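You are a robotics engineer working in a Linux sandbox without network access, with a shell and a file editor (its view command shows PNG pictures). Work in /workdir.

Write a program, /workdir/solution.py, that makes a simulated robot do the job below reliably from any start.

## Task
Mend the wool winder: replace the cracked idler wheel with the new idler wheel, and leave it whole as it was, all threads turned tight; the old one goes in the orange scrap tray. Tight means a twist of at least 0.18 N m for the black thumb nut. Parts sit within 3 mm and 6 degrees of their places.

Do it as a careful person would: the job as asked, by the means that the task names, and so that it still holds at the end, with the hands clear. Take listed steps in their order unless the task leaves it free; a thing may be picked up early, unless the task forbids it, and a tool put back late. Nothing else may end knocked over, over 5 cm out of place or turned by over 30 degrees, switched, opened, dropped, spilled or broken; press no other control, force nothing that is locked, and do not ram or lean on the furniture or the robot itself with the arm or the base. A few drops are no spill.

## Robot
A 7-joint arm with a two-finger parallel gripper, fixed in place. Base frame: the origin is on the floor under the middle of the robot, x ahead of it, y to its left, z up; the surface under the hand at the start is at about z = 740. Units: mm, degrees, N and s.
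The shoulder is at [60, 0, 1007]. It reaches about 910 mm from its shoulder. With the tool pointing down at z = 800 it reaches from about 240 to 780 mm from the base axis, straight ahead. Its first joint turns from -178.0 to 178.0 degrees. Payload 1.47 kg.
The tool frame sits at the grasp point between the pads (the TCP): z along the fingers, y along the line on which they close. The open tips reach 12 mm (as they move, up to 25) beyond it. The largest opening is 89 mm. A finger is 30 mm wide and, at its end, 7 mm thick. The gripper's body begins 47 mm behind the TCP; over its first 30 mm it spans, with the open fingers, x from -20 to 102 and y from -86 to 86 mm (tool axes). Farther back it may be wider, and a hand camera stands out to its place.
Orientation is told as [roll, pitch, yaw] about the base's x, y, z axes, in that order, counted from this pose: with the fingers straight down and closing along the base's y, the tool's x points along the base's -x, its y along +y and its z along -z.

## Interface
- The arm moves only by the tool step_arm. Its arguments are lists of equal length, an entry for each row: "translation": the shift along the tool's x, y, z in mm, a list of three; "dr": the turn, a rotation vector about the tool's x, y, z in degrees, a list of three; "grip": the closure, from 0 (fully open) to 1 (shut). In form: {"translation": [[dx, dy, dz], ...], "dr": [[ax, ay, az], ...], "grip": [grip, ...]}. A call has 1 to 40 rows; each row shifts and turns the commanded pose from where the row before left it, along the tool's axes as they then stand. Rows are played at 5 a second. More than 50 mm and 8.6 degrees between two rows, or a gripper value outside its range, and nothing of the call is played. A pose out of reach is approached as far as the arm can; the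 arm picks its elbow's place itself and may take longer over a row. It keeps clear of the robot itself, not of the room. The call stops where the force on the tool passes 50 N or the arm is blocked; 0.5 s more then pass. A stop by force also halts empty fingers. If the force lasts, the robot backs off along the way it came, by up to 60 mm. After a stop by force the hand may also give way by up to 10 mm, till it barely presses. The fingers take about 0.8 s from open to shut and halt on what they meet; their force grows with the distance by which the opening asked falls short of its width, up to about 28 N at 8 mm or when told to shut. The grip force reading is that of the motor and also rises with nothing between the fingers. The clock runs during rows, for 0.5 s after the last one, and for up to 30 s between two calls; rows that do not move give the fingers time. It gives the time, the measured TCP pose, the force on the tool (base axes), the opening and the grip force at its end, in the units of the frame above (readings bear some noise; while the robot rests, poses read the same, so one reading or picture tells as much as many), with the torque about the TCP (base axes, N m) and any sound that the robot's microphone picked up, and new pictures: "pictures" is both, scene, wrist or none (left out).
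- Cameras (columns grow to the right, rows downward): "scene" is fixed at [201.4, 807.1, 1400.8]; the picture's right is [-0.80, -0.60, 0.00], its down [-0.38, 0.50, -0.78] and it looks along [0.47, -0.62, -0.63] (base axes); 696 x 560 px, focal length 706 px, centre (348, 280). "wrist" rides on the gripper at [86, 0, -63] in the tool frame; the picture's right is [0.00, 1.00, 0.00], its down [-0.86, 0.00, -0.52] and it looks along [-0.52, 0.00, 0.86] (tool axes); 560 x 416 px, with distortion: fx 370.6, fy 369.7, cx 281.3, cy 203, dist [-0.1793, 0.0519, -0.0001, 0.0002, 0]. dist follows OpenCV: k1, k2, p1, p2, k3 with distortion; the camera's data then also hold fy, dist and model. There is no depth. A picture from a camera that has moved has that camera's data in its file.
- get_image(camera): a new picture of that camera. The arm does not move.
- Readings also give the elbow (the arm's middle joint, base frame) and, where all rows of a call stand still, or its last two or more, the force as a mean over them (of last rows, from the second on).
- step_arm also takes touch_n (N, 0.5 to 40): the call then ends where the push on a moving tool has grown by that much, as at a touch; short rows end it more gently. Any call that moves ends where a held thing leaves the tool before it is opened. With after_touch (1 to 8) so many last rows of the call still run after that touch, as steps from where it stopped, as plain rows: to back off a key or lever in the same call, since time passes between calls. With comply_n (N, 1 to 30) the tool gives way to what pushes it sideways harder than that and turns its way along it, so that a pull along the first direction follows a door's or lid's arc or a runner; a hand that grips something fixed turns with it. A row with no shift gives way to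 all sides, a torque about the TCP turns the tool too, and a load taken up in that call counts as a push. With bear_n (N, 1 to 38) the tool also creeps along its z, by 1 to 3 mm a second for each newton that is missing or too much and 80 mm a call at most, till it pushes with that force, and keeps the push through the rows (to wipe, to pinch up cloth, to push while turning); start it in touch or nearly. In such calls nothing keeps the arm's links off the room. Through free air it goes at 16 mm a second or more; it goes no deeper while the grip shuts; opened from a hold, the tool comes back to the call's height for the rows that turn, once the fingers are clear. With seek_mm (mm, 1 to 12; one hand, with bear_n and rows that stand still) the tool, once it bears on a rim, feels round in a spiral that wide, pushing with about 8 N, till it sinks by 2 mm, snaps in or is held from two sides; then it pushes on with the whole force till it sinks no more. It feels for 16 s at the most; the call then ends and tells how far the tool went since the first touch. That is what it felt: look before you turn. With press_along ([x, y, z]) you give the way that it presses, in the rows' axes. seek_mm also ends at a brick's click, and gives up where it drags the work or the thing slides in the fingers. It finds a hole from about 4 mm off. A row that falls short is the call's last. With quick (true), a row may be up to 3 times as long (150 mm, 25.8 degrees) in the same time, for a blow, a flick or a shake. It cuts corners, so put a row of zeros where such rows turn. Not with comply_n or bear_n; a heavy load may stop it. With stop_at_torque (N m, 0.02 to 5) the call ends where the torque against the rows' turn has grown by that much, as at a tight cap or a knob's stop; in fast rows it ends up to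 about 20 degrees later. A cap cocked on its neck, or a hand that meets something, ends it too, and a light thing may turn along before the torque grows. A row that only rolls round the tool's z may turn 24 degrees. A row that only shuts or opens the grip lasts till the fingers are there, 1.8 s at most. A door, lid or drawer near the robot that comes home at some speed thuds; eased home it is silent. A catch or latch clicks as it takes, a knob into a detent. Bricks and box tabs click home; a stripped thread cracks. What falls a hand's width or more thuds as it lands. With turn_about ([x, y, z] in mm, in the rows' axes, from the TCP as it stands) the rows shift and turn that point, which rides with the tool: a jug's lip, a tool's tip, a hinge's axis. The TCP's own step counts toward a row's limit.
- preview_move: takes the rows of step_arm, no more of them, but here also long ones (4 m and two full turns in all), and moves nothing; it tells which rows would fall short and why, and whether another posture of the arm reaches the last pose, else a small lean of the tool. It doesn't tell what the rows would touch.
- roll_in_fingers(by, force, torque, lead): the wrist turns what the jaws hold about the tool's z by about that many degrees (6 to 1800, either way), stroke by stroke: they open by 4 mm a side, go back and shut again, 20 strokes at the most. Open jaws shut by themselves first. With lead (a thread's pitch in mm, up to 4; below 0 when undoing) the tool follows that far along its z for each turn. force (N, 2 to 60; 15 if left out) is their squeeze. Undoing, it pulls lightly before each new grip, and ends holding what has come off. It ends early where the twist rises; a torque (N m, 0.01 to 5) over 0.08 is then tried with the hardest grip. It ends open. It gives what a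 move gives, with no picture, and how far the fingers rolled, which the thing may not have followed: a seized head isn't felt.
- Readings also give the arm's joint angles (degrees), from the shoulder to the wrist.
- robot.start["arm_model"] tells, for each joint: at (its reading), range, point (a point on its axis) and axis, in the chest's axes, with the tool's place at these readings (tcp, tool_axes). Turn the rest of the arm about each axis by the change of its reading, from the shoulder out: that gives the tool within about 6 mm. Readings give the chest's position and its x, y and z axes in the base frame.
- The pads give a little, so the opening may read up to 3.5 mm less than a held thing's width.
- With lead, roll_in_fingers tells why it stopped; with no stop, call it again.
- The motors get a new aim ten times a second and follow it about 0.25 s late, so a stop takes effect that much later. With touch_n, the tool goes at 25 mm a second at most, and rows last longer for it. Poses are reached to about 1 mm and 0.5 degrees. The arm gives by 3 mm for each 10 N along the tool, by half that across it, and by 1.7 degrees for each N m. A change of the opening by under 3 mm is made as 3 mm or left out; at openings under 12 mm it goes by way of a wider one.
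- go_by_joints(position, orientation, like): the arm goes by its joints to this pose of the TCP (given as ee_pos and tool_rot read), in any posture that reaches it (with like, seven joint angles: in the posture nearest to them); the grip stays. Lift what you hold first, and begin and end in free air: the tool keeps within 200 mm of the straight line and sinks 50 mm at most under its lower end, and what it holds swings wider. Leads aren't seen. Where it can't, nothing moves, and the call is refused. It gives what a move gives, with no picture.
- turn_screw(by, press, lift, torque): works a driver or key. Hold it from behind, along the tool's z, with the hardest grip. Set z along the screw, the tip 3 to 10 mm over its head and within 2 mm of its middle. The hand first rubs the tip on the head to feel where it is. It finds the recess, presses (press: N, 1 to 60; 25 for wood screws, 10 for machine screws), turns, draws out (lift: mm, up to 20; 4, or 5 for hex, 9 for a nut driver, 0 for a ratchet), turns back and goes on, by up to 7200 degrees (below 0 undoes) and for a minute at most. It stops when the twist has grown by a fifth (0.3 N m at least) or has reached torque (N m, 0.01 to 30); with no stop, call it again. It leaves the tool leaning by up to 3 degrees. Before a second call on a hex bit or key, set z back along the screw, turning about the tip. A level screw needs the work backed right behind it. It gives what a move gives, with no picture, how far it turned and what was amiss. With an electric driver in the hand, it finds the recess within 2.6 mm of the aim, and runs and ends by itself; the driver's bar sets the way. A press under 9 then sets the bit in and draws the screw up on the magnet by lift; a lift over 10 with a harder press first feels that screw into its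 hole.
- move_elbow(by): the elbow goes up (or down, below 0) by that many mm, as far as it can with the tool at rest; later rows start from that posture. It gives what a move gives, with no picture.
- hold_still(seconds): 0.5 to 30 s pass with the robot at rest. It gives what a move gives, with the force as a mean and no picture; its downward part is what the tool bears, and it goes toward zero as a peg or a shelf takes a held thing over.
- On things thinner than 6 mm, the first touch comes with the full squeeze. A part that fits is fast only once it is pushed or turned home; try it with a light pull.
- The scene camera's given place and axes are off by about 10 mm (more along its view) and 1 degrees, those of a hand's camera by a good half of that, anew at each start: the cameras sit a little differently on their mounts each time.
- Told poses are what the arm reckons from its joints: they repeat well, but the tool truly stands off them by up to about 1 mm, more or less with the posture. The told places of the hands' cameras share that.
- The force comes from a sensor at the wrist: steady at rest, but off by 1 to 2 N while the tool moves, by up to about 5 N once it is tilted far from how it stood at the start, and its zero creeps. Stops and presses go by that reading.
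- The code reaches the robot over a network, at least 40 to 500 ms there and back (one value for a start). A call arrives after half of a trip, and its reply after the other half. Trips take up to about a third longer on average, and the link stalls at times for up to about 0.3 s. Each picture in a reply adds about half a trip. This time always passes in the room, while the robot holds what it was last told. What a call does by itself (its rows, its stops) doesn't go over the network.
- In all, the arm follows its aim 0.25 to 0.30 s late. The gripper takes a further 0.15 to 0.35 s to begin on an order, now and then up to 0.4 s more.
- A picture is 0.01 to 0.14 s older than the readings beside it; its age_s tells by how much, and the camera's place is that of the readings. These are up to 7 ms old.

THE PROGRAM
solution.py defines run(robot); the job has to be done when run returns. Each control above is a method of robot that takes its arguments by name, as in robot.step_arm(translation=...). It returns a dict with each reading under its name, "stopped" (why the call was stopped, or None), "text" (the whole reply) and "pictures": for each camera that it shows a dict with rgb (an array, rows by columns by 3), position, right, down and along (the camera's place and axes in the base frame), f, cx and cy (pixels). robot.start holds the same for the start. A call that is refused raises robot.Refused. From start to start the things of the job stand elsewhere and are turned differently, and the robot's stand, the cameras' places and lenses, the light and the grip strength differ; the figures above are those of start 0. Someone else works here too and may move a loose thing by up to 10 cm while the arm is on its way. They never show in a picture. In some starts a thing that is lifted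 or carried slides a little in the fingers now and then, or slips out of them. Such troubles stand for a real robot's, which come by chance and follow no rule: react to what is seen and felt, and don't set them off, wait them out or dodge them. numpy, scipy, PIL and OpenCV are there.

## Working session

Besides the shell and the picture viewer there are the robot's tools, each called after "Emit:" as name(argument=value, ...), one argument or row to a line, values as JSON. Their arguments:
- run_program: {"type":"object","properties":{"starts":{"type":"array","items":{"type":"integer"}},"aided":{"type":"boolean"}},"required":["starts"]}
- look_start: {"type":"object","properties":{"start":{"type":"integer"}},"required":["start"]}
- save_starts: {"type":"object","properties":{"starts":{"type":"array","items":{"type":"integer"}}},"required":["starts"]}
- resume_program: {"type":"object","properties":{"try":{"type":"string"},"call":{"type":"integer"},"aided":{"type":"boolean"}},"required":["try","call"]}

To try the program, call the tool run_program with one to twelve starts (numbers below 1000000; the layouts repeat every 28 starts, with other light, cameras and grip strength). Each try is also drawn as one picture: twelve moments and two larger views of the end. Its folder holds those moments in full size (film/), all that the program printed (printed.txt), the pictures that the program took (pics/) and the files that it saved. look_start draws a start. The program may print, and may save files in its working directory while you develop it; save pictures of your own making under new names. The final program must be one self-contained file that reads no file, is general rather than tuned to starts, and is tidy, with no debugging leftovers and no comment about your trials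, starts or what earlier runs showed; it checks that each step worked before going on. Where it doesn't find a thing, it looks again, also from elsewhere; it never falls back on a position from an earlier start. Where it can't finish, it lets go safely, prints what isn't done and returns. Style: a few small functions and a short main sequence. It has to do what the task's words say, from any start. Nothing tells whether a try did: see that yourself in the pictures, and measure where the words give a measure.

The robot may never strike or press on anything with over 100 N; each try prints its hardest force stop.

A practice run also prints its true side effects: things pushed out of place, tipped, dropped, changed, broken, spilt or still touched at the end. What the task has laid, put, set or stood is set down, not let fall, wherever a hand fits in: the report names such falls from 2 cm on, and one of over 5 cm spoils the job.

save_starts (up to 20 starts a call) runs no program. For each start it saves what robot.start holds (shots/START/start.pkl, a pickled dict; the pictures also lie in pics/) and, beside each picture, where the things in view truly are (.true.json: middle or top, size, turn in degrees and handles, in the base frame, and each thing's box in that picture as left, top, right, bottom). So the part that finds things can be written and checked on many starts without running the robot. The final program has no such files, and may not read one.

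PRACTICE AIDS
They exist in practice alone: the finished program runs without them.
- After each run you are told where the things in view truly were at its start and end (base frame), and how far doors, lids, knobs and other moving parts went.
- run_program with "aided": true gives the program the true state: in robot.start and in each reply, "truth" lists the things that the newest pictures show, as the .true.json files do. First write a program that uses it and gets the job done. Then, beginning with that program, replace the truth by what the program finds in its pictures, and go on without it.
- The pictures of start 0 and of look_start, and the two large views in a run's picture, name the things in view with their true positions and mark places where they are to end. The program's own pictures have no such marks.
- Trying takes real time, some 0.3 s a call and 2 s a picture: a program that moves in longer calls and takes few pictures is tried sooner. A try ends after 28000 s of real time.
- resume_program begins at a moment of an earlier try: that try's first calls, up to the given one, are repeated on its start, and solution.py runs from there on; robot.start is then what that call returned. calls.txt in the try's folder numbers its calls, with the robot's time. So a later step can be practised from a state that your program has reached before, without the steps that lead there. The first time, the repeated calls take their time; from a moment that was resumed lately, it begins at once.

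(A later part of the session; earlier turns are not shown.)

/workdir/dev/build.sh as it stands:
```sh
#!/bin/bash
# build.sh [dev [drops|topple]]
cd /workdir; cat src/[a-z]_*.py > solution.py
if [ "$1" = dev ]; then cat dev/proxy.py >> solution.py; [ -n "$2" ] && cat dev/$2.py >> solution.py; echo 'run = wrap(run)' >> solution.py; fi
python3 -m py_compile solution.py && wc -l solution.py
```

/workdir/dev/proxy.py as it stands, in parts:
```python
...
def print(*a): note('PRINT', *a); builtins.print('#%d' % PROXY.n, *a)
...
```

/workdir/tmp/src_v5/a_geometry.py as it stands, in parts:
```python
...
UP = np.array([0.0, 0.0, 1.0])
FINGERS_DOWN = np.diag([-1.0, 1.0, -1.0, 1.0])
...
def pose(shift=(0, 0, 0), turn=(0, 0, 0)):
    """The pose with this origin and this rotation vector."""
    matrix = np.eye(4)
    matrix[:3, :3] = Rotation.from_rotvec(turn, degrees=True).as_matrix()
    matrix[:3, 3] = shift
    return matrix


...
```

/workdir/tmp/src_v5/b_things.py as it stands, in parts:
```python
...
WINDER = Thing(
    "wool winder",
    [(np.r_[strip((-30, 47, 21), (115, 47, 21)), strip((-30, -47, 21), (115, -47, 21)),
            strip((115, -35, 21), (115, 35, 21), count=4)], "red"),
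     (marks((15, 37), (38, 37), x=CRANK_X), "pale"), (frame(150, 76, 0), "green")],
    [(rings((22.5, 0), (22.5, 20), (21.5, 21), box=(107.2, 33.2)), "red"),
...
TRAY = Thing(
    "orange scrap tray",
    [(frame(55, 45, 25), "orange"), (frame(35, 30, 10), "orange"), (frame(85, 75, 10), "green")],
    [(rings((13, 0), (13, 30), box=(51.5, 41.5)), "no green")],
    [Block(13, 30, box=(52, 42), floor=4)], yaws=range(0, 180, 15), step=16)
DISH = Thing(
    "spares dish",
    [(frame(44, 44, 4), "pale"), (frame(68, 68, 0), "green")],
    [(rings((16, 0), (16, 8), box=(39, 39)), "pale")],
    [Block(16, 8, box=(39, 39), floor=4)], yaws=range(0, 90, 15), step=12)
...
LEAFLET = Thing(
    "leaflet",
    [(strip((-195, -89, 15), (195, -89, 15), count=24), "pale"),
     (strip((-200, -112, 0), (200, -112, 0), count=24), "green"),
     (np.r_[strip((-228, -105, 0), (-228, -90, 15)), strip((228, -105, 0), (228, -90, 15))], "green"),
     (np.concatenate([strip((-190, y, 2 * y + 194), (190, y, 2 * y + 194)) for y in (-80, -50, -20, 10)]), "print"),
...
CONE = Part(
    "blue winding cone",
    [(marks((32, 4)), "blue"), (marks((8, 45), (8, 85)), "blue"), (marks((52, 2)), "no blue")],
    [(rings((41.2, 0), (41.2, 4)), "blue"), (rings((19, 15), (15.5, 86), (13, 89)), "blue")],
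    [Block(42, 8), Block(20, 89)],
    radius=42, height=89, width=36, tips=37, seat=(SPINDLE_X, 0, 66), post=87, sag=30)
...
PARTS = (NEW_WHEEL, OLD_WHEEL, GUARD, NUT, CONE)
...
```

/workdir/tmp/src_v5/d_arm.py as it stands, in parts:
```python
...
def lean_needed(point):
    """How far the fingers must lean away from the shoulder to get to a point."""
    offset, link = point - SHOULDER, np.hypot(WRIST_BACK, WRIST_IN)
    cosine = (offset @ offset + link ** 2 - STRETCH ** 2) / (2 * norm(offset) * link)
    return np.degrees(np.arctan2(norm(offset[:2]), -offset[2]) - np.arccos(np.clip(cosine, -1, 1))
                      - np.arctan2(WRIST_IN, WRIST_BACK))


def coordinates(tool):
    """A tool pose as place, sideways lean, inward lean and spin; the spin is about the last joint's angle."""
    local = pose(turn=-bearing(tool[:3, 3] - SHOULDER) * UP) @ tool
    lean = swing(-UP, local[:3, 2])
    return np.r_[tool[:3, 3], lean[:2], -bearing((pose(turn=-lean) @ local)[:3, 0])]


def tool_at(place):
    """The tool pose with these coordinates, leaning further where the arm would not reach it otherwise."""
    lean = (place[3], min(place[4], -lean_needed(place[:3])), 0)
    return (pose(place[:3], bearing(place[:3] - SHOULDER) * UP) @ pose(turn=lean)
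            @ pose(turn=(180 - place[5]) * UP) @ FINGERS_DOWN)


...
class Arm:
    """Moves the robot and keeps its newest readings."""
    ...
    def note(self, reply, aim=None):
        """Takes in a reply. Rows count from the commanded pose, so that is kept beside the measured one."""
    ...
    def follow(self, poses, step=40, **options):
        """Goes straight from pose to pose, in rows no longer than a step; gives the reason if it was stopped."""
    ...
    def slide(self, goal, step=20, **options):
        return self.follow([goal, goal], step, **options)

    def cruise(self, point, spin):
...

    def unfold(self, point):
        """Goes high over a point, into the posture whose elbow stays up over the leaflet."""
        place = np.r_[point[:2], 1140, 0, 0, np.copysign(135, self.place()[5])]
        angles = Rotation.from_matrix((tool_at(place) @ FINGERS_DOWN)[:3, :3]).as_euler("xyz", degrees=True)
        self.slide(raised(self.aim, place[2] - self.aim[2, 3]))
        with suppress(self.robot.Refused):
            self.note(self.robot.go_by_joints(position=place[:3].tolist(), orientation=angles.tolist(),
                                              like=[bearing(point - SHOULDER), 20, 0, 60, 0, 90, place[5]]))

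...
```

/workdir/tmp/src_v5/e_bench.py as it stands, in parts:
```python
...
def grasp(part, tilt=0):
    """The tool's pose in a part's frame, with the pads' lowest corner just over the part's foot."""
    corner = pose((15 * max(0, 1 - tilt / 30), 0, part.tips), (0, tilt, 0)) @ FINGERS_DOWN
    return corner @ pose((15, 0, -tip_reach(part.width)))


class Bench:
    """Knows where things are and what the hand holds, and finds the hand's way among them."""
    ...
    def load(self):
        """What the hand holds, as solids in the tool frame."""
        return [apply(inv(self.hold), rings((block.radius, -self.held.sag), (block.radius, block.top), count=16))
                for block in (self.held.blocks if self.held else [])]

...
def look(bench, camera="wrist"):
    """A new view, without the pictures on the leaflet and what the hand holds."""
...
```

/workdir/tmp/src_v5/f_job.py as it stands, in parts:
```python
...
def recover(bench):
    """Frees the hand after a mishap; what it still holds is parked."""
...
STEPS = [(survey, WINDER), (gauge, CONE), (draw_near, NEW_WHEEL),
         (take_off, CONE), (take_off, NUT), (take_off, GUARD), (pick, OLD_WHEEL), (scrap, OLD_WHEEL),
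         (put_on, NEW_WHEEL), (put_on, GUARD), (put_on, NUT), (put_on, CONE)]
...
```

```bash
cd /workdir && python - <<'E'
import pickle
log=pickle.load(open('runs/051_start396/log.pkl','rb'))
m=log[0][2]['arm_model']
print(m)
for n,(name,kw,r) in enumerate(log[:60]):
    if 'ee_pos' in r: print(n,name,len(kw.get('grip',[])),r['t'],r['ee_pos'],r['tool_rot'],r['joint angles'],r['elbow'])
E
cat > solution.py <<'E'
def run(robot):
    r = robot.start
    print(r['text'])
    for t in ([0,20,0],[0,-20,0],[20,0,0],[-20,0,0],[0,0,-20],[0,0,20]):
        print(t, robot.preview_move(translation=[t], dr=[[0,0,0]], grip=[1])['text'])
E
```

```text
{'at': [56.02, 2.96, 1.52, 90.2, -0.18, 86.95, -122.49], 'range': [[-175.0, 175.0], [-116.0, 118.0], [-175.0, 175.0], [-3.0, 181.0], [-175.0, 175.0], [-95.0, 178.0], [-175.0, 175.0]], 'point': [[60.0, 0.0, 0.0], [60.0, 0.0, 0.0], [68.5, 12.6, 292.6], [96.6, 56.8, 289.9], [282.5, 348.9, 348.4], [282.5, 348.9, 348.4], [323.3, 412.8, 251.2]], 'axis': [[0.0, 0.0, 1.0], [-0.8293, 0.5589, 0.0], [0.0289, 0.0429, 0.9987], [-0.8438, 0.5366, 0.0014], [0.5358, 0.8426, -0.0552], [-0.8439, 0.5365, -0.0018], [0.0005, -0.0026, -1.0]], 'slides': [False, False, False, False, False, False, False], 'tcp': [323.4, 412.4, 101.4], 'tool_axes': [[-1.0, -0.0008, -0.0005], [-0.0008, 1.0, -0.0026], [0.0005, -0.0026, -1.0]]}
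0 start 0 0.0 [323.6, 412.4, 1108.5] [-0.1, 0.0, 0.0] [56.0, 3.0, 1.5, 90.2, -0.2, 86.9, -122.5] [97.1, 57.1, 1297.1]
2 step_arm 3 2.5 [323.4, 412.2, 1139.3] [-0.2, 0.0, 0.0] [55.8, 4.3, 1.8, 83.4, -0.2, 92.4, -122.4] [101.2, 63.2, 1295.1]
3 go_by_joints 0 4.2 [676.3, 300.9, 1140.2] [12.6, -12.2, -20.2] [24.4, 37.3, 3.8, 41.2, -2.5, 84.1, -134.3] [258.1, 92.9, 1208.1]
4 step_arm 9 6.8 [646.5, 313.0, 1065.0] [3.8, -3.8, -17.3] [25.9, 41.3, 4.9, 43.1, -3.4, 90.3, -133.6] [266.9, 106.1, 1191.9]
6 step_arm 17 11.2 [684.6, 331.9, 1064.7] [9.9, 9.5, -106.5] [30.8, 43.4, -6.4, 42.5, 4.5, 80.6, -46.2] [267.9, 118.0, 1184.2]
8 step_arm 18 15.9 [703.7, 293.9, 1064.7] [-9.5, 9.4, 158.8] [31.7, 45.1, -17.8, 40.5, 13.6, 82.3, 40.5] [275.1, 114.0, 1178.0]
10 step_arm 18 20.5 [665.4, 274.7, 1065.5] [-3.7, -3.8, 69.6] [37.7, 44.5, -32.8, 41.6, 23.3, 92.9, 126.9] [264.9, 122.0, 1184.9]
12 step_arm 15 27.6 [674.4, 304.8, 1064.6] [-6.7, 6.6, 160.0] [34.4, 43.4, -18.9, 42.3, 13.5, 86.4, 41.4] [264.9, 120.1, 1186.0]
13 step_arm 13 31.0 [682.3, 332.3, 1065.5] [7.1, 11.5, -120.5] [31.0, 42.9, -6.6, 43.1, 4.8, 80.6, -32.4] [267.1, 116.9, 1185.9]
14 step_arm 7 37.3 [682.1, 332.0, 930.8] [1.6, 2.5, -121.2] [32.2, 53.9, -9.8, 43.4, 8.0, 80.2, -33.4] [290.9, 135.1, 1138.1]
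16 step_arm 15 41.4 [682.7, 331.5, 930.4] [2.5, -1.1, -38.0] [26.7, 54.6, 3.5, 41.8, -3.0, 81.0, -113.0] [298.8, 124.0, 1134.2]
17 step_arm 3 42.9 [682.5, 332.0, 929.3] [1.8, -1.6, -21.0] [25.7, 55.5, 6.2, 40.4, -5.2, 81.9, -129.3] [302.1, 122.7, 1130.2]
18 step_arm 2 44.0 [682.7, 332.0, 930.0] [1.8, -1.6, -21.1] [25.7, 55.3, 6.2, 40.6, -5.2, 81.8, -129.2] [301.0, 122.1, 1130.9]
20 step_arm 10 47.0 [682.2, 331.7, 930.4] [2.5, 0.4, -71.4] [28.2, 54.4, -0.4, 42.0, 0.3, 81.0, -80.7] [297.0, 127.0, 1135.0]
21 step_arm 2 48.1 [682.1, 331.8, 930.6] [2.6, 0.4, -71.2] [28.2, 54.4, -0.3, 42.0, 0.3, 81.0, -80.8] [297.0, 127.0, 1135.0]
23 step_arm 2 53.0 [674.8, 354.7, 929.2] [3.7, 0.7, -71.3] [30.0, 54.1, -0.1, 43.0, 0.1, 79.0, -78.7] [292.0, 134.0, 1136.0]
24 step_arm 4 56.6 [674.4, 355.9, 865.1] [0.8, -0.1, -71.3] [30.1, 59.8, 0.2, 42.6, -0.4, 76.8, -78.5] [302.0, 139.9, 1108.9]
26 step_arm 1 58.9 [674.3, 355.8, 865.0] [0.7, 0.1, -71.2] [30.0, 59.8, 0.3, 42.6, -0.3, 76.8, -78.6] [302.0, 139.9, 1108.9]
27 step_arm 2 60.0 [674.4, 355.9, 865.1] [0.8, 0.1, -71.2] [30.0, 59.8, 0.3, 42.6, -0.3, 76.8, -78.6] [302.0, 139.9, 1108.9]
28 step_arm 7 62.3 [704.7, 266.8, 938.4] [1.2, 0.1, -71.3] [22.3, 54.2, 0.6, 40.7, -0.5, 83.8, -86.1] [308.1, 101.8, 1136.1]
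29 step_arm 1 63.2 [704.6, 266.8, 938.4] [1.2, 0.1, -71.3] [22.3, 54.2, 0.6, 40.8, -0.5, 83.8, -86.1] [308.1, 101.8, 1136.1]
30 step_arm 19 67.3 [705.0, 266.7, 919.9] [0.3, 0.1, -71.3] [22.1, 55.5, 0.8, 41.2, -0.6, 82.9, -86.1] [311.0, 103.1, 1128.9]
31 step_arm 3 68.8 [703.6, 266.6, 954.6] [0.4, 0.1, -71.3] [22.2, 61.2, 1.0, 25.2, -0.8, 93.2, -86.1] [320.9, 108.0, 1102.0]
32 step_arm 4 70.5 [675.0, 355.8, 954.4] [4.8, 1.1, -71.3] [29.5, 53.6, 1.3, 40.1, -0.9, 81.5, -78.4] [292.0, 131.9, 1139.0]
33 step_arm 5 75.0 [674.7, 354.6, 865.1] [0.5, 0.2, -71.3] [29.3, 60.1, 1.7, 42.2, -1.4, 77.2, -78.3] [303.1, 137.9, 1108.2]
35 step_arm 1 76.9 [674.6, 354.6, 865.1] [0.5, 0.2, -71.3] [29.3, 60.1, 1.7, 42.2, -1.4, 77.2, -78.3] [303.1, 137.9, 1108.2]
36 step_arm 2 78.0 [674.6, 354.6, 865.1] [0.5, 0.2, -71.3] [29.3, 60.1, 1.7, 42.2, -1.4, 77.2, -78.3] [303.1, 137.9, 1108.2]
37 step_arm 7 80.2 [704.8, 266.9, 929.9] [0.8, 0.2, -71.1] [21.7, 54.8, 2.0, 41.0, -1.5, 83.4, -85.9] [310.0, 101.1, 1133.2]
38 step_arm 1 81.1 [704.9, 266.3, 930.1] [0.8, 0.1, -71.7] [21.7, 54.8, 1.8, 41.0, -1.5, 83.4, -85.4] [310.0, 101.1, 1133.2]
40 step_arm 17 85.5 [704.4, 266.5, 867.6] [0.3, -0.2, -71.2] [21.5, 54.7, 2.1, 51.3, -2.0, 73.7, -85.5] [309.9, 100.9, 1134.1]
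41 step_arm 1 87.0 [704.8, 266.3, 867.7] [0.3, -0.2, -71.2] [21.5, 54.9, 2.1, 50.9, -2.0, 74.0, -85.5] [309.9, 101.1, 1133.0]
42 step_arm 2 88.2 [704.8, 266.3, 867.7] [0.3, -0.2, -71.2] [21.5, 54.9, 2.1, 50.9, -2.0, 74.0, -85.5] [309.9, 101.1, 1133.0]
43 step_arm 13 91.5 [704.1, 266.4, 922.9] [0.2, -0.3, -71.2] [21.7, 55.6, 2.3, 40.5, -2.2, 83.7, -85.6] [311.1, 101.9, 1128.9]
44 step_arm 7 94.0 [568.5, 251.8, 949.1] [-0.2, -0.1, -60.3] [23.1, 19.6, 3.8, 94.5, -1.5, 66.1, -92.4] [194.0, 61.0, 1265.1]
45 step_arm 6 99.0 [569.6, 251.1, 846.8] [-0.2, -0.1, -60.3] [22.7, 26.3, 4.1, 102.3, -2.5, 51.6, -91.8] [221.9, 71.9, 1246.1]
46 step_arm 37 106.2 [569.4, 251.0, 801.8] [-0.2, -0.1, -60.3] [22.5, 30.5, 4.2, 103.9, -3.1, 45.9, -91.4] [238.1, 77.9, 1233.0]
47 step_arm 1 107.8 [569.3, 250.9, 801.8] [-0.2, -0.1, -60.3] [22.6, 30.5, 4.2, 103.9, -3.1, 45.9, -91.4] [238.1, 77.9, 1233.0]
48 step_arm 2 108.9 [569.3, 251.0, 801.8] [-0.2, -0.1, -60.3] [22.6, 30.5, 4.2, 103.9, -3.1, 45.9, -91.4] [238.1, 77.9, 1233.0]
49 step_arm 5 110.6 [569.1, 251.3, 864.1] [-0.2, -0.1, -60.3] [22.0, 24.8, 5.0, 101.5, -2.7, 54.0, -91.6] [216.0, 68.1, 1251.0]
50 step_arm 1 111.8 [569.1, 251.3, 864.0] [-0.2, -0.1, -59.8] [21.9, 24.9, 5.1, 101.5, -2.8, 54.0, -92.1] [217.0, 68.1, 1251.2]
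51 step_arm 2 112.9 [569.1, 251.2, 864.0] [-0.2, -0.1, -59.8] [21.9, 24.9, 5.1, 101.5, -2.8, 54.0, -92.1] [217.0, 68.1, 1251.2]
52 step_arm 8 115.6 [674.4, 354.6, 899.8] [2.0, 0.6, -71.4] [28.4, 56.8, 4.0, 42.8, -3.3, 78.4, -77.5] [299.0, 133.2, 1123.9]
53 step_arm 3 117.9 [674.3, 355.1, 865.1] [0.4, 0.3, -71.4] [28.3, 60.1, 4.1, 42.1, -3.4, 77.4, -77.5] [304.9, 136.1, 1107.2]
55 step_arm 2 119.3 [689.0, 312.4, 864.5] [-0.2, 0.1, -71.3] [24.6, 57.8, 4.1, 46.2, -3.4, 76.2, -81.1] [309.0, 118.0, 1119.1]
56 step_arm 3 121.5 [688.6, 312.1, 833.7] [-0.1, 0.0, -71.3] [24.5, 58.4, 4.1, 50.1, -3.7, 71.6, -80.9] [311.1, 118.0, 1115.9]
58 step_arm 7 124.0 [689.0, 312.4, 813.0] [-0.1, 0.0, -71.3] [24.4, 59.7, 4.2, 51.3, -3.8, 69.2, -80.8] [312.9, 119.0, 1109.8]
59 step_arm 1 125.9 [689.3, 312.5, 812.7] [0.0, 0.0, -71.3] [24.4, 59.7, 4.2, 51.4, -3.8, 69.1, -80.8] [312.9, 119.0, 1109.8]
```

Emit:
resume_program(
  try="049_start396",
  call=44,
)

```text
start 396: the program ran to its end; ended at 95 s after 6 calls; force stops 0; side effects: wd cone is still touched; picture: runs/052_start396/film.png
truly, at the start (base frame, mm): wool winder base middle [690.0, 312.0, 791.0], turned -71.0 degrees; crank wheel middle [666.0, 383.0, 784.0], turned -71.0 degrees; cone spindle middle [706.0, 266.0, 795.0], turned -71.0 degrees; new idler wheel middle [632.0, 562.0, 751.0], turned -73.0 degrees; wheel guard middle [690.0, 312.0, 782.0], turned -71.0 degrees; blue winding cone middle [706.0, 266.0, 850.0], turned -71.0 degrees; black thumb nut middle [690.0, 312.0, 793.0], turned -71.0 degrees; cracked idler wheel middle [690.0, 312.0, 770.0], turned -71.0 degrees; orange scrap tray inside top [674.0, 61.0, 744.0], turned -115.0 degrees
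truly, at the end (base frame, mm): wool winder base middle [690.0, 312.0, 791.0], turned -71.0 degrees; crank wheel middle [666.0, 383.0, 784.0], turned -71.0 degrees; cone spindle middle [706.0, 266.0, 795.0], turned -72.0 degrees; wheel guard middle [690.0, 312.0, 782.0], turned -71.0 degrees; blue winding cone middle [684.0, 265.0, 932.0], turned -70.0 degrees; black thumb nut middle [690.0, 312.0, 793.0], turned -71.0 degrees; cracked idler wheel middle [690.0, 312.0, 770.0], turned -71.0 degrees; orange scrap tray inside top [674.0, 61.0, 744.0], turned -115.0 degrees; winder leaflet middle [916.0, 303.0, 873.0], turned -95.0 degrees; orange scrap tray middle [674.0, 61.0, 755.0], turned -115.0 degrees
t: 93.9
ee_pos: [683.8, 264.5, 949.3]
tool_rot: [-0.2, 0.1, -69.8]
ft_force: [0.3, 0.2, -0.3]
ft_torque: [-0.02, 0.04, 0.0]
opening: 35.6
gripper_force: 27.8
joint angles: [24.2, 76.8, 15.7, -3.9, -15.9, 107.1, -87.1]
elbow: [324.9, 133.9, 1024.9]
out of reach, approached as far as the arm can: row 3 (row 3: joint 4 at its end (1 is at the shoulder); short by 24.0 mm and 2.0 degrees)
joints allow a turn about the tool's z of: [260.0, -80.0]
chest position: [0.2, 0.1, 1007.0]
chest axes: [[1.0, 0.0, 0.0], [0.0, 1.0, 0.0], [0.0, 0.0, 1.0]]
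[0, 20, 0] every row is in reach
[0, -20, 0] would fall short: row 1 (row 1: joint 4 at its end (1 is at the shoulder); short by 19.0 mm and 0.0 degrees; another posture of the arm reaches the last pose)
[20, 0, 0] every row is in reach
[-20, 0, 0] every row is in reach
[0, 0, -20] every row is in reach
[0, 0, 20] would fall short: row 1 (row 1: joint 4 at its end (1 is at the shoulder); short by 11.0 mm and 0.0 degrees; another posture of the arm reaches the last pose)
```

```bash
cd /workdir && cat > solution.py <<'E'
def run(robot):
    print(robot.start['ee_pos'], robot.start['joint angles'])
E
python - <<'E'
import pickle,glob,numpy as np
for d in sorted(glob.glob('runs/0[2-5]*/log.pkl')):
    log=pickle.load(open(d,'rb'))
    js=[(r['joint angles'][3],n,r['ee_pos'][2]) for n,(name,kw,r) in enumerate(log) if 'joint angles' in r]
    short=[(n,[l for l in r['text'].split('\n') if 'out of reach' in l][0][50:130]) for n,(name,kw,r) in enumerate(log) if 'out of reach' in r.get('text','')]
    if min(js)[0]<36 or short: print(d.split('/')[1],sorted(js)[:3],short[:3])
E
```

```text
031_start106 [(20.4, 52, 817.1), (20.5, 53, 817.4), (20.5, 54, 817.3)] [(52, 'w 4 (row 4: the arm is stretched; short by 9.0 mm and 0.0 degrees)')]
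032_start106 [(22.2, 52, 820.4), (22.3, 53, 820.4), (22.3, 54, 820.4)] [(55, 'w 1 (row 1: the arm is stretched; short by 5.0 mm and 0.0 degrees)')]
032_start98 [(39.5, 248, 1063.9), (40.5, 164, 1065.7), (40.5, 253, 1060.0)] [(248, 'w 3 (row 3: joint 1 at its end (1 is at the shoulder); short by 23.0 mm and 6.0 '), (249, 'w 1 (row 1: joint 1 at its end (1 is at the shoulder); short by 12.0 mm and 3.0 '), (253, 'w 1 (row 1: joint 1 at its end (1 is at the shoulder); short by 5.0 mm and 0.0 d')]
033_start102 [(32.3, 427, 937.6), (39.3, 227, 1065.8), (40.3, 183, 1064.7)] []
040_start166 [(21.6, 81, 834.8), (40.3, 10, 1065.1), (40.6, 56, 1065.2)] [(81, 'w 4 (row 4: the arm is stretched; short by 8.0 mm and 0.0 degrees)')]
051_start396 [(21.6, 268, 953.9), (21.7, 269, 953.9), (21.7, 270, 953.8)] []
```

Emit:
resume_program(
  try="049_start396",
  call=31,
)

```text
start 396: the program ran to its end; ended at 69 s after 0 calls; force stops 0; side effects: none; picture: runs/053_start396/film.png
truly, at the start (base frame, mm): wool winder base middle [690.0, 312.0, 791.0], turned -71.0 degrees; crank wheel middle [666.0, 383.0, 784.0], turned -71.0 degrees; cone spindle middle [706.0, 266.0, 795.0], turned -71.0 degrees; new idler wheel middle [632.0, 562.0, 751.0], turned -73.0 degrees; wheel guard middle [690.0, 312.0, 782.0], turned -71.0 degrees; blue winding cone middle [706.0, 266.0, 850.0], turned -71.0 degrees; black thumb nut middle [690.0, 312.0, 793.0], turned -71.0 degrees; cracked idler wheel middle [690.0, 312.0, 770.0], turned -71.0 degrees; orange scrap tray inside top [674.0, 61.0, 744.0], turned -115.0 degrees
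truly, at the end (base frame, mm): wool winder base middle [690.0, 312.0, 791.0], turned -71.0 degrees; crank wheel middle [666.0, 383.0, 784.0], turned -71.0 degrees; cone spindle middle [706.0, 266.0, 795.0], turned -71.0 degrees; new idler wheel middle [632.0, 562.0, 751.0], turned -73.0 degrees; wheel guard middle [690.0, 312.0, 782.0], turned -71.0 degrees; blue winding cone middle [706.0, 266.0, 850.0], turned -71.0 degrees; black thumb nut middle [690.0, 312.0, 793.0], turned -71.0 degrees; orange scrap tray inside top [674.0, 61.0, 744.0], turned -115.0 degrees; winder leaflet middle [916.0, 303.0, 873.0], turned -95.0 degrees; orange scrap tray middle [674.0, 61.0, 755.0], turned -115.0 degrees; white spares dish middle [632.0, 562.0, 744.0], turned -73.0 degrees
[703.7, 266.4, 954.1] [19.4, 62.6, 14.8, 23.3, -13.3, 94.4, -83.4]
```

Emit:
resume_program(
  try="049_start396",
  call=30,
)

```text
start 396: the program ran to its end; ended at 67 s after 0 calls; force stops 0; side effects: wd cone is still touched; picture: runs/054_start396/film.png
truly, at the start (base frame, mm): wool winder base middle [690.0, 312.0, 791.0], turned -71.0 degrees; crank wheel middle [666.0, 383.0, 784.0], turned -71.0 degrees; cone spindle middle [706.0, 266.0, 795.0], turned -71.0 degrees; new idler wheel middle [632.0, 562.0, 751.0], turned -73.0 degrees; wheel guard middle [690.0, 312.0, 782.0], turned -71.0 degrees; blue winding cone middle [706.0, 266.0, 850.0], turned -71.0 degrees; black thumb nut middle [690.0, 312.0, 793.0], turned -71.0 degrees; cracked idler wheel middle [690.0, 312.0, 770.0], turned -71.0 degrees; orange scrap tray inside top [674.0, 61.0, 744.0], turned -115.0 degrees
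truly, at the end (base frame, mm): wool winder base middle [690.0, 312.0, 791.0], turned -71.0 degrees; crank wheel middle [666.0, 383.0, 784.0], turned -71.0 degrees; cone spindle middle [706.0, 266.0, 795.0], turned -71.0 degrees; new idler wheel middle [632.0, 562.0, 751.0], turned -73.0 degrees; wheel guard middle [690.0, 312.0, 782.0], turned -71.0 degrees; blue winding cone middle [706.0, 266.0, 850.0], turned -71.0 degrees; black thumb nut middle [690.0, 312.0, 793.0], turned -71.0 degrees; cracked idler wheel middle [690.0, 312.0, 770.0], turned -71.0 degrees; orange scrap tray inside top [674.0, 61.0, 744.0], turned -115.0 degrees; winder leaflet middle [916.0, 303.0, 873.0], turned -95.0 degrees; orange scrap tray middle [674.0, 61.0, 755.0], turned -115.0 degrees; white spares dish middle [632.0, 562.0, 744.0], turned -73.0 degrees
[704.7, 267.1, 920.0] [22.2, 55.9, 0.8, 40.6, -0.8, 83.3, -86.0]
```

```bash
cd /workdir && python - <<'E'
import pickle,glob
for f in sorted(glob.glob('/workdir/src/[a-f]_*.py')): exec(open(f).read())
np.set_printoptions(precision=1,suppress=True,linewidth=200)
def T(r):
    t=pose(r['ee_pos']); t[:3,:3]=Rotation.from_euler('xyz',r['tool_rot'],degrees=True).as_matrix(); return t@FINGERS_DOWN
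for d,lo,hi in (('031_start106',48,56),('032_start106',48,57),('040_start166',77,84),('033_start102',425,429),('032_start98',243,256)):
    log=pickle.load(open(f'runs/{d}/log.pkl','rb')); print(d)
    for n in range(lo,hi):
        name,kw,r=log[n]
        if 'ee_pos' in r:
            c=coordinates(T(r)); print(' ',n,name,len(kw.get('grip',[])),c,'need %.1f'%lean_needed(c[:3]),np.array(r['joint angles']))
E
grep -n "def slide" -A22 src/c_*.py; grep -n "def recover" -A22 src/f_*.py; grep -n "slide(" src/*.py | cut -c1-170
```

```text
031_start106
  48 step_arm 10 [396.3 495.3 827.9 -68.8  13.1 100.6] need -25.3 [ 72.6  67.7   8.8  53.6 -62.5 107.3 132.8]
  49 step_arm 23 [396.2 495.6 799.1 -68.9  13.  100.5] need -25.9 [ 72.9  71.5   8.2  51.2 -62.2 106.2 133.9]
  50 step_arm 1 [396.1 495.6 799.1 -68.8  13.  100.5] need -25.9 [ 72.9  71.5   8.2  51.2 -62.2 106.2 133.9]
  51 step_arm 2 [396.1 495.6 799.1 -68.8  13.  100.5] need -25.9 [ 72.9  71.5   8.2  51.2 -62.2 106.2 133.9]
  52 step_arm 5 [358.6 529.4 817.1 -67.4  18.7 105.3] need -23.5 [ 80.5  87.2   4.3  20.4 -61.  115.8 122. ]
  53 step_arm 1 [358.8 529.4 817.4 -67.4  18.5 105.3] need -23.4 [ 80.5  87.1   4.3  20.5 -60.9 115.8 122.1]
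  54 step_arm 2 [358.8 529.4 817.3 -67.4  18.5 105.3] need -23.4 [ 80.5  87.1   4.3  20.5 -60.9 115.8 122.1]
  55 step_arm 12 [358.9 529.3 872.3 -67.4  18.6 105.3] need -21.6 [ 79.9  74.8   4.2  34.  -60.1 115.4 123.3]
032_start106
  48 step_arm 15 [408.9 490.9 828.5 -69.   11.6  99.4] need -24.4 [ 73.1  67.    4.9  54.7 -60.2 104.8 132. ]
  49 step_arm 24 [409.2 491.8 799.  -69.1  11.6  99.5] need -24.9 [ 73.4  71.1   4.4  51.8 -59.8 103.9 133. ]
  50 step_arm 1 [409.2 491.8 799.  -69.1  11.6  99.5] need -24.9 [ 73.4  71.1   4.4  51.8 -59.8 103.9 133. ]
  51 step_arm 2 [409.2 491.8 799.  -69.1  11.7  99.6] need -24.9 [ 73.4  71.1   4.4  51.8 -59.8 103.9 133. ]
  52 step_arm 5 [367.  530.6 820.4 -67.9  17.6 104.7] need -22.2 [ 91.4  97.5 -90.   22.2  26.8 109.3 105.5]
  53 step_arm 1 [367.1 530.5 820.4 -67.9  17.6 104.7] need -22.2 [ 91.4  97.5 -90.   22.3  26.9 109.3 105.5]
  54 step_arm 2 [367.1 530.5 820.4 -67.9  17.6 104.7] need -22.2 [ 91.4  97.5 -90.   22.3  26.9 109.3 105.5]
  55 step_arm 13 [367.2 530.5 820.4 -67.9  17.5 104.7] need -22.2 [ 91.4  97.5 -90.   22.3  26.9 109.3 105.5]
  56 step_arm 1 [367.1 530.5 820.4 -67.9  17.6 104.7] need -22.2 [ 91.4  97.5 -90.   22.3  26.9 109.3 105.5]
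040_start166
  77 step_arm 1 [ 502.7  184.3  864.1   57.    43.9 -127.5] need -54.6 [ -11.7   61.5   27.6   64.9   21.5  113.8 -136.1]
  78 step_arm 37 [ 502.1  185.5  818.5   57.2   43.8 -127.4] need -55.5 [ -10.8   66.3   26.8   63.4   19.5  111.1 -138.3]
  79 step_arm 1 [ 502.1  185.5  818.5   57.2   43.8 -127.4] need -55.5 [ -10.8   66.3   26.8   63.4   19.5  111.1 -138.3]
  80 step_arm 2 [ 502.1  185.5  818.5   57.2   43.8 -127.4] need -55.5 [ -10.8   66.3   26.8   63.4   19.5  111.1 -138.3]
  81 step_arm 5 [ 546.   158.9  834.8   53.5   48.  -131.9] need -46.4 [  -4.8   86.1   29.9   21.6   17.5  131.5 -130.4]
  82 step_arm 14 [ 518.6  175.2  867.8    0.1   -0.3 -128.9] need -51.1 [  -4.2   12.1   26.   120.8   -6.9   48.2 -124. ]
  83 step_arm 1 [ 518.4  175.8  866.4    0.2   -0.1 -128.9] need -51.2 [  -4.2   12.3   26.   120.8   -6.9   48.2 -124. ]
033_start102
  425 step_arm 1 [ 625.5 -407.6  882.6    0.1    0.1   69.3] need -1.5 [-29.3  55.9 -14.6  47.7  12.3  77.7  64.8]
  426 step_arm 2 [ 625.4 -407.6  882.6    0.1    0.1   69.3] need -1.6 [-29.3  55.9 -14.6  47.7  12.3  77.7  64.8]
  427 step_arm 12 [ 625.8 -407.2  937.6    0.1    0.1   69.4] need 1.3 [-31.5  59.2 -14.1  32.3  12.1  89.4  66.1]
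  428 step_arm 19 [ 596.6 -411.9 1065.6   -0.    -7.6  134.8] need 7.5 [-27.3  43.9 -24.7  41.5  17.8  89.5 128.8]
032_start98
  243 step_arm 18 [ 502.8  -98.8 1064.5    0.    -0.   -45.2] need -44.3 [ 77.4 -29.7 -71.9 105.1 -28.2  85.5 -22.3]
  245 step_arm 18 [ 461.8  -87.3 1064.9    0.3   -0.1 -134.9] need -61.6 [ 82.  -53.3 -60.2 111.  -44.6  98.8 -95.6]
  247 step_arm 15 [ 637.1  183.6 1065.3   -0.1   -0.   -50.1] need -6.6 [ 162.5  -43.3 -112.4   60.1  -39.9   97.9  -31.1]
  248 step_arm 5 [ 659.8  219.4 1063.9   -0.    -0.3  -38.5] need -0.1 [175.9 -58.6 -94.   39.5 -66.2 111.1 -19.8]
  249 step_arm 12 [ 670.   236.7 1056.4    0.5   -3.2  -33.1] need 2.2 [175.3 -59.5 -93.8  42.1 -66.6 106.6 -13.8]
  250 step_arm 1 [ 670.   236.6 1056.5    0.5   -3.2  -33. ] need 2.2 [175.3 -59.5 -93.8  42.  -66.6 106.6 -13.8]
  251 step_arm 2 [ 670.   236.6 1056.5    0.5   -3.2  -33. ] need 2.2 [175.3 -59.5 -93.8  42.  -66.6 106.6 -13.8]
  252 step_arm 2 [ 670.   236.6 1056.5    0.5   -3.2  -33. ] need 2.2 [175.3 -59.5 -93.8  42.  -66.6 106.6 -13.8]
  253 step_arm 20 [ 670.1  236.4 1060.     0.5   -3.2  -33.1] need 2.6 [176.3 -59.3 -94.1  40.5 -66.7 107.1 -14.4]
  255 step_arm 6 [ 668.8  235.9 1064.6    0.5   -3.9  -33.1] need 2.8 [174.7 -58.7 -93.3  42.6 -66.4 106.5 -13.6]
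351:def recover(bench):
352-    """Frees the hand after a mishap; what it still holds is parked."""
353-    arm = bench.arm
354-    if not bench.held:
355-        arm.open_to(arm.opening + 14)
356-    bench.check(arm.slide(raised(arm.aim, np.clip(940 - arm.aim[2, 3], 0, 55)), step=5))
357-    if bench.held:
358-        park(bench)
359-
360-
361-def withdraw(bench):
362-    """Sets down what is still held, and lifts the hand clear."""
363-    arm = bench.arm
364-    with suppress(Mishap, arm.robot.Refused):
365-        recover(bench)
366-    with suppress(Mishap, arm.robot.Refused):
367-        if bench.held:
368-            arm.slide(raised(arm.aim, TABLE - arm.aim[2, 3]), step=2, touch_n=3)
369-            let_go(bench)
370-        arm.cruise(arm.place(), arm.place()[5])
371-
372-
373-def attempt(bench, step, thing):
src/d_arm.py:129:    def slide(self, goal, step=20, **options):
src/d_arm.py:141:        self.slide(raised(self.aim, place[2] - self.aim[2, 3]))
src/f_job.py:49:    arm.slide(raised(tool, -8), step=1.5, touch_n=3)
src/f_job.py:50:    arm.slide(pose(14 * way) @ arm.aim, step=2, bear_n=5)
src/f_job.py:66:    blocked = (loose and catches_tray(bench, part, tool)) or arm.slide(tool, step=4, touch_n=5)
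src/f_job.py:97:    bench.check(arm.slide(raised(arm.aim, lift), step=5))
src/f_job.py:105:    bench.check(arm.slide(over(part, arm.aim)))
src/f_job.py:112:    touched = arm.slide(raised(tool, -8), step=1.5, touch_n=2.5)
src/f_job.py:186:        touched = arm.slide(raised(arm.aim, goal[2, 3] - 8 - arm.aim[2, 3]), step=1.5, touch_n=4)
src/f_job.py:203:    arm.slide(raised(tool, -8), step=1.5, touch_n=5)
src/f_job.py:208:    arm.slide(raised(arm.aim, 35))
src/f_job.py:222:    arm.slide(arm.aim @ pose(turn=(0, 0, -30)))
src/f_job.py:227:            arm.slide(arm.aim @ pose(turn=(0, 0, 1.2)))
src/f_job.py:238:    bench.check(arm.slide(raised(arm.aim, start[2, 3] - arm.aim[2, 3]), step=2))
src/f_job.py:242:            return bench.check(arm.slide(over(NUT, arm.aim)))
src/f_job.py:273:    arm.slide(raised(hook, -4), step=1.5, touch_n=3)
src/f_job.py:274:    arm.slide(pose((reaching(HOOK + PULL) - hook)[:3, 3]) @ arm.aim, step=3, touch_n=10)
src/f_job.py:301:        arm.slide(pose(70 * way) @ tool, step=3, touch_n=5)
src/f_job.py:356:    bench.check(arm.slide(raised(arm.aim, np.clip(940 - arm.aim[2, 3], 0, 55)), step=5))
src/f_job.py:368:            arm.slide(raised(arm.aim, TABLE - arm.aim[2, 3]), step=2, touch_n=3)
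```

```bash
cd /workdir && python - <<'E'
p='src/d_arm.py'; s=open(p).read()
s=s.replace('''        return self.follow([goal, goal], step, **options)
''','''        """Goes straight to a pose, leaning the tool where the elbow would otherwise have to straighten."""
        return self.follow([tool_at(coordinates(goal))] * 2, step, **options)
''')
s=s.replace('''    def unfold(self, point):
''','''    def contorted(self):
        """Whether the elbow has bent the wrong way, or the shoulder is wound up to its end."""
        joints = self.reading["joint angles"]
        return joints[3] < 15 or abs(joints[0]) > 170

    def unfold(self, point):
''')
open(p,'w').write(s)
p='src/f_job.py'; s=open(p).read()
s=s.replace('''0, 55)), step=5))
    if bench.held:
''','''0, 55)), step=5))
    if arm.contorted():
        arm.unfold(arm.aim[:3, 3])
    if bench.held:
''')
open(p,'w').write(s)
E
diff -r tmp/src_v5 src
python - <<'E'
import pickle,glob,subprocess
for f in sorted(glob.glob('/workdir/src/[a-f]_*.py')): exec(open(f).read())
# the cap leaves reachable poses as they are
rng=np.random.default_rng(0); worst=0; n=0
for _ in range(3000):
    t=pose((rng.uniform(200,800),rng.uniform(-600,600),rng.uniform(760,1140)),(*rng.uniform(-55,55,2),0))@pose(turn=rng.uniform(-180,180)*UP)@FINGERS_DOWN
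    if lean_needed(t[:3,3])<=-coordinates(t)[4]: n+=1; worst=max(worst,abs(tool_at(coordinates(t))-t).max())
print(n,worst)
# bench state as surveyed on this start (old sources replay the log)
for f in sorted(glob.glob('/workdir/tmp/src_v5/[a-f]_*.py')): exec(open(f).read())
log=pickle.load(open('/workdir/runs/051_start396/log.pkl','rb'))
class Fake:
    class Refused(Exception): pass
    start=log[0][2]; i=0
    def __getattr__(s,name):
        def call(**kw):
            Fake.i+=1; e=log[Fake.i]; assert e[0]==name,(Fake.i,e[0],name); return e[2]
        return call
b=Bench(Arm(Fake())); [s(b,t) for s,t in STEPS[:3]]; del b.places[CONE]
state=({t.name:p.tolist() for t,p in b.places.items()},b.arm.mount.tolist(),float(b.arm.droop),b.table.round(1).tolist())
subprocess.run(['/workdir/dev/build.sh','dev'])
open('/workdir/solution.py','a').write(f'''
STATE={state}
_binit=Bench.__init__
def _b(s,arm):
    _binit(s,arm); T={{t.name:t for t in (WINDER,TRAY,DISH,LEAFLET,*PARTS)}}
    s.places={{T[n]:np.array(p) for n,p in STATE[0].items()}}; arm.mount=np.array(STATE[1]); arm.droop=STATE[2]; s.table=np.array(STATE[3])
    arm.note(arm.reading); arm.grip=1.0; v=look(s); v.shown*=0; s.first_views=[v]; s.held,s.hold=CONE,grasp(CONE); recover(s)
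Bench.__init__=_b; STEPS[:]=STEPS[3:4]+STEPS[-1:]
''')
E
```

```text
diff -r tmp/src_v5/d_arm.py src/d_arm.py
130c130,131
<         return self.follow([goal, goal], step, **options)
---
>         """Goes straight to a pose, leaning the tool where the elbow would otherwise have to straighten."""
>         return self.follow([tool_at(coordinates(goal))] * 2, step, **options)
135a137,141
> 
>     def contorted(self):
>         """Whether the elbow has bent the wrong way, or the shoulder is wound up to its end."""
>         joints = self.reading["joint angles"]
>         return joints[3] < 15 or abs(joints[0]) > 170
diff -r tmp/src_v5/f_job.py src/f_job.py
356a357,358
>     if arm.contorted():
>         arm.unfold(arm.aim[:3, 3])
1384 solution.py
2026 1.0547118733938987e-15
```

Emit:
resume_program(
  try="049_start396",
  call=45,
  aided=true,
)

```text
start 396: the program ran to its end; ended at 194 s after 46 calls; force stops 0; side effects: none; picture: runs/055_start396/film.png
truly, at the start (base frame, mm): wool winder base middle [690.0, 312.0, 791.0], turned -71.0 degrees; crank wheel middle [666.0, 383.0, 784.0], turned -71.0 degrees; cone spindle middle [706.0, 266.0, 795.0], turned -71.0 degrees; new idler wheel middle [632.0, 562.0, 751.0], turned -73.0 degrees; wheel guard middle [690.0, 312.0, 782.0], turned -71.0 degrees; blue winding cone middle [706.0, 266.0, 850.0], turned -71.0 degrees; black thumb nut middle [690.0, 312.0, 793.0], turned -71.0 degrees; cracked idler wheel middle [690.0, 312.0, 770.0], turned -71.0 degrees; orange scrap tray inside top [674.0, 61.0, 744.0], turned -115.0 degrees
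truly, at the end (base frame, mm): wool winder base middle [690.0, 312.0, 791.0], turned -71.0 degrees; crank wheel middle [666.0, 383.0, 784.0], turned -71.0 degrees; cone spindle middle [707.0, 267.0, 795.0], turned -72.0 degrees; wheel guard middle [690.0, 312.0, 782.0], turned -71.0 degrees; blue winding cone middle [707.0, 267.0, 850.0], turned -71.0 degrees; black thumb nut middle [690.0, 312.0, 793.0], turned -71.0 degrees; cracked idler wheel middle [690.0, 312.0, 770.0], turned -71.0 degrees; orange scrap tray inside top [674.0, 61.0, 744.0], turned -115.0 degrees; winder leaflet middle [916.0, 303.0, 873.0], turned -95.0 degrees; orange scrap tray middle [674.0, 61.0, 755.0], turned -115.0 degrees
#47 real 119.7645092010498 cpu 3.463748569
```

```bash
cd /workdir && python - <<'E'
import pickle
log=pickle.load(open('runs/055_start396/log.pkl','rb'))
for n,(name,kw,r) in enumerate(log):
    if 'ee_pos' in r and (n<10 or n>38): print(n,name,len(kw.get('grip',[])),r['t'],r['ee_pos'],r['tool_rot'],r['joint angles'],r['opening'],r['stopped'] and r['stopped'][:30], 'SHORT' if 'out of reach' in r['text'] else '')
print('least J4 after refolding', min(r['joint angles'][3] for _,_,r in log[4:] if 'ee_pos' in r))
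E
dev/build.sh && awk 'length>120' solution.py; cp -r src tmp/src_v6; md5sum solution.py
```

```text
0 start 0 94.8 [683.2, 264.0, 949.5] [-0.4, 0.3, -69.5] [24.0, 76.5, 15.8, -3.5, -15.7, 107.3, -87.3] 35.6 None SHORT
2 step_arm 2 96.4 [682.8, 264.4, 949.2] [-0.5, 0.2, -69.5] [24.1, 76.6, 15.7, -3.6, -15.8, 107.3, -87.3] 35.6 None 
3 step_arm 11 99.3 [683.1, 264.8, 1139.0] [15.8, 1.2, -69.3] [22.8, 57.2, 18.5, 3.6, -17.6, 103.5, -86.3] 35.6 None 
4 go_by_joints 0 101.2 [683.3, 264.0, 1139.3] [11.5, -11.1, -23.2] [20.5, 36.3, 5.4, 42.4, -3.6, 85.5, -133.7] 35.6 None 
5 step_arm 6 103.3 [568.3, 250.9, 1140.4] [-0.2, 0.1, -15.0] [21.2, 24.1, 8.1, 56.4, -3.4, 99.9, -137.0] 35.6 None 
6 step_arm 13 116.0 [569.1, 250.7, 846.6] [-0.1, 0.1, -15.0] [20.5, 26.3, 6.5, 102.5, -3.7, 51.6, -136.3] 34.6 None 
7 step_arm 37 122.2 [569.3, 251.1, 808.4] [-0.1, 0.1, -15.0] [20.4, 29.9, 6.5, 103.8, -4.5, 46.6, -135.8] 34.6 stopped in row 28: the force o 
8 step_arm 1 123.6 [569.3, 251.1, 808.4] [-0.1, 0.1, -15.0] [20.4, 29.9, 6.5, 103.8, -4.5, 46.7, -135.8] 49.5 None 
9 step_arm 2 124.7 [569.3, 251.1, 808.4] [-0.1, 0.1, -15.0] [20.4, 29.9, 6.5, 103.8, -4.5, 46.7, -135.8] 49.5 None 
39 step_arm 7 181.2 [705.7, 268.4, 937.3] [1.6, 0.4, -70.6] [22.0, 54.1, 1.1, 41.2, -0.6, 83.1, -86.7] 16.5 None 
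40 step_arm 1 182.1 [705.9, 267.1, 938.4] [1.6, 0.3, -70.7] [22.0, 54.1, 1.0, 41.0, -0.6, 83.3, -86.6] 16.5 None 
41 step_arm 19 186.2 [706.5, 267.0, 920.0] [0.6, -0.1, -70.7] [22.1, 55.9, 1.0, 40.7, -1.0, 82.9, -86.5] 16.5 stopped in row 17: the force o 
42 step_arm 3 187.6 [705.8, 267.0, 955.4] [2.8, 0.2, -70.7] [22.0, 52.5, 1.3, 41.4, -1.0, 83.4, -86.5] 16.5 None 
43 step_arm 1 188.9 [706.0, 267.0, 955.1] [2.8, 0.2, -70.7] [21.9, 52.4, 1.3, 41.5, -1.0, 83.3, -86.5] 30.4 None 
44 step_arm 2 190.1 [706.0, 267.0, 955.1] [2.8, 0.2, -70.7] [21.9, 52.4, 1.3, 41.5, -1.0, 83.3, -86.5] 30.4 None 
45 step_arm 2 191.2 [706.0, 267.0, 955.1] [2.8, 0.2, -70.7] [21.9, 52.4, 1.3, 41.5, -1.0, 83.3, -86.5] 30.4 None 
46 step_arm 8 193.5 [706.2, 267.7, 1064.6] [11.9, 0.6, -70.7] [21.7, 43.5, 1.8, 41.5, -1.4, 83.1, -86.3] 30.4 None 
least J4 after refolding 40.7
1315 solution.py
fe229dea9f476ea6ababdb8e7bc629d3  solution.py
```

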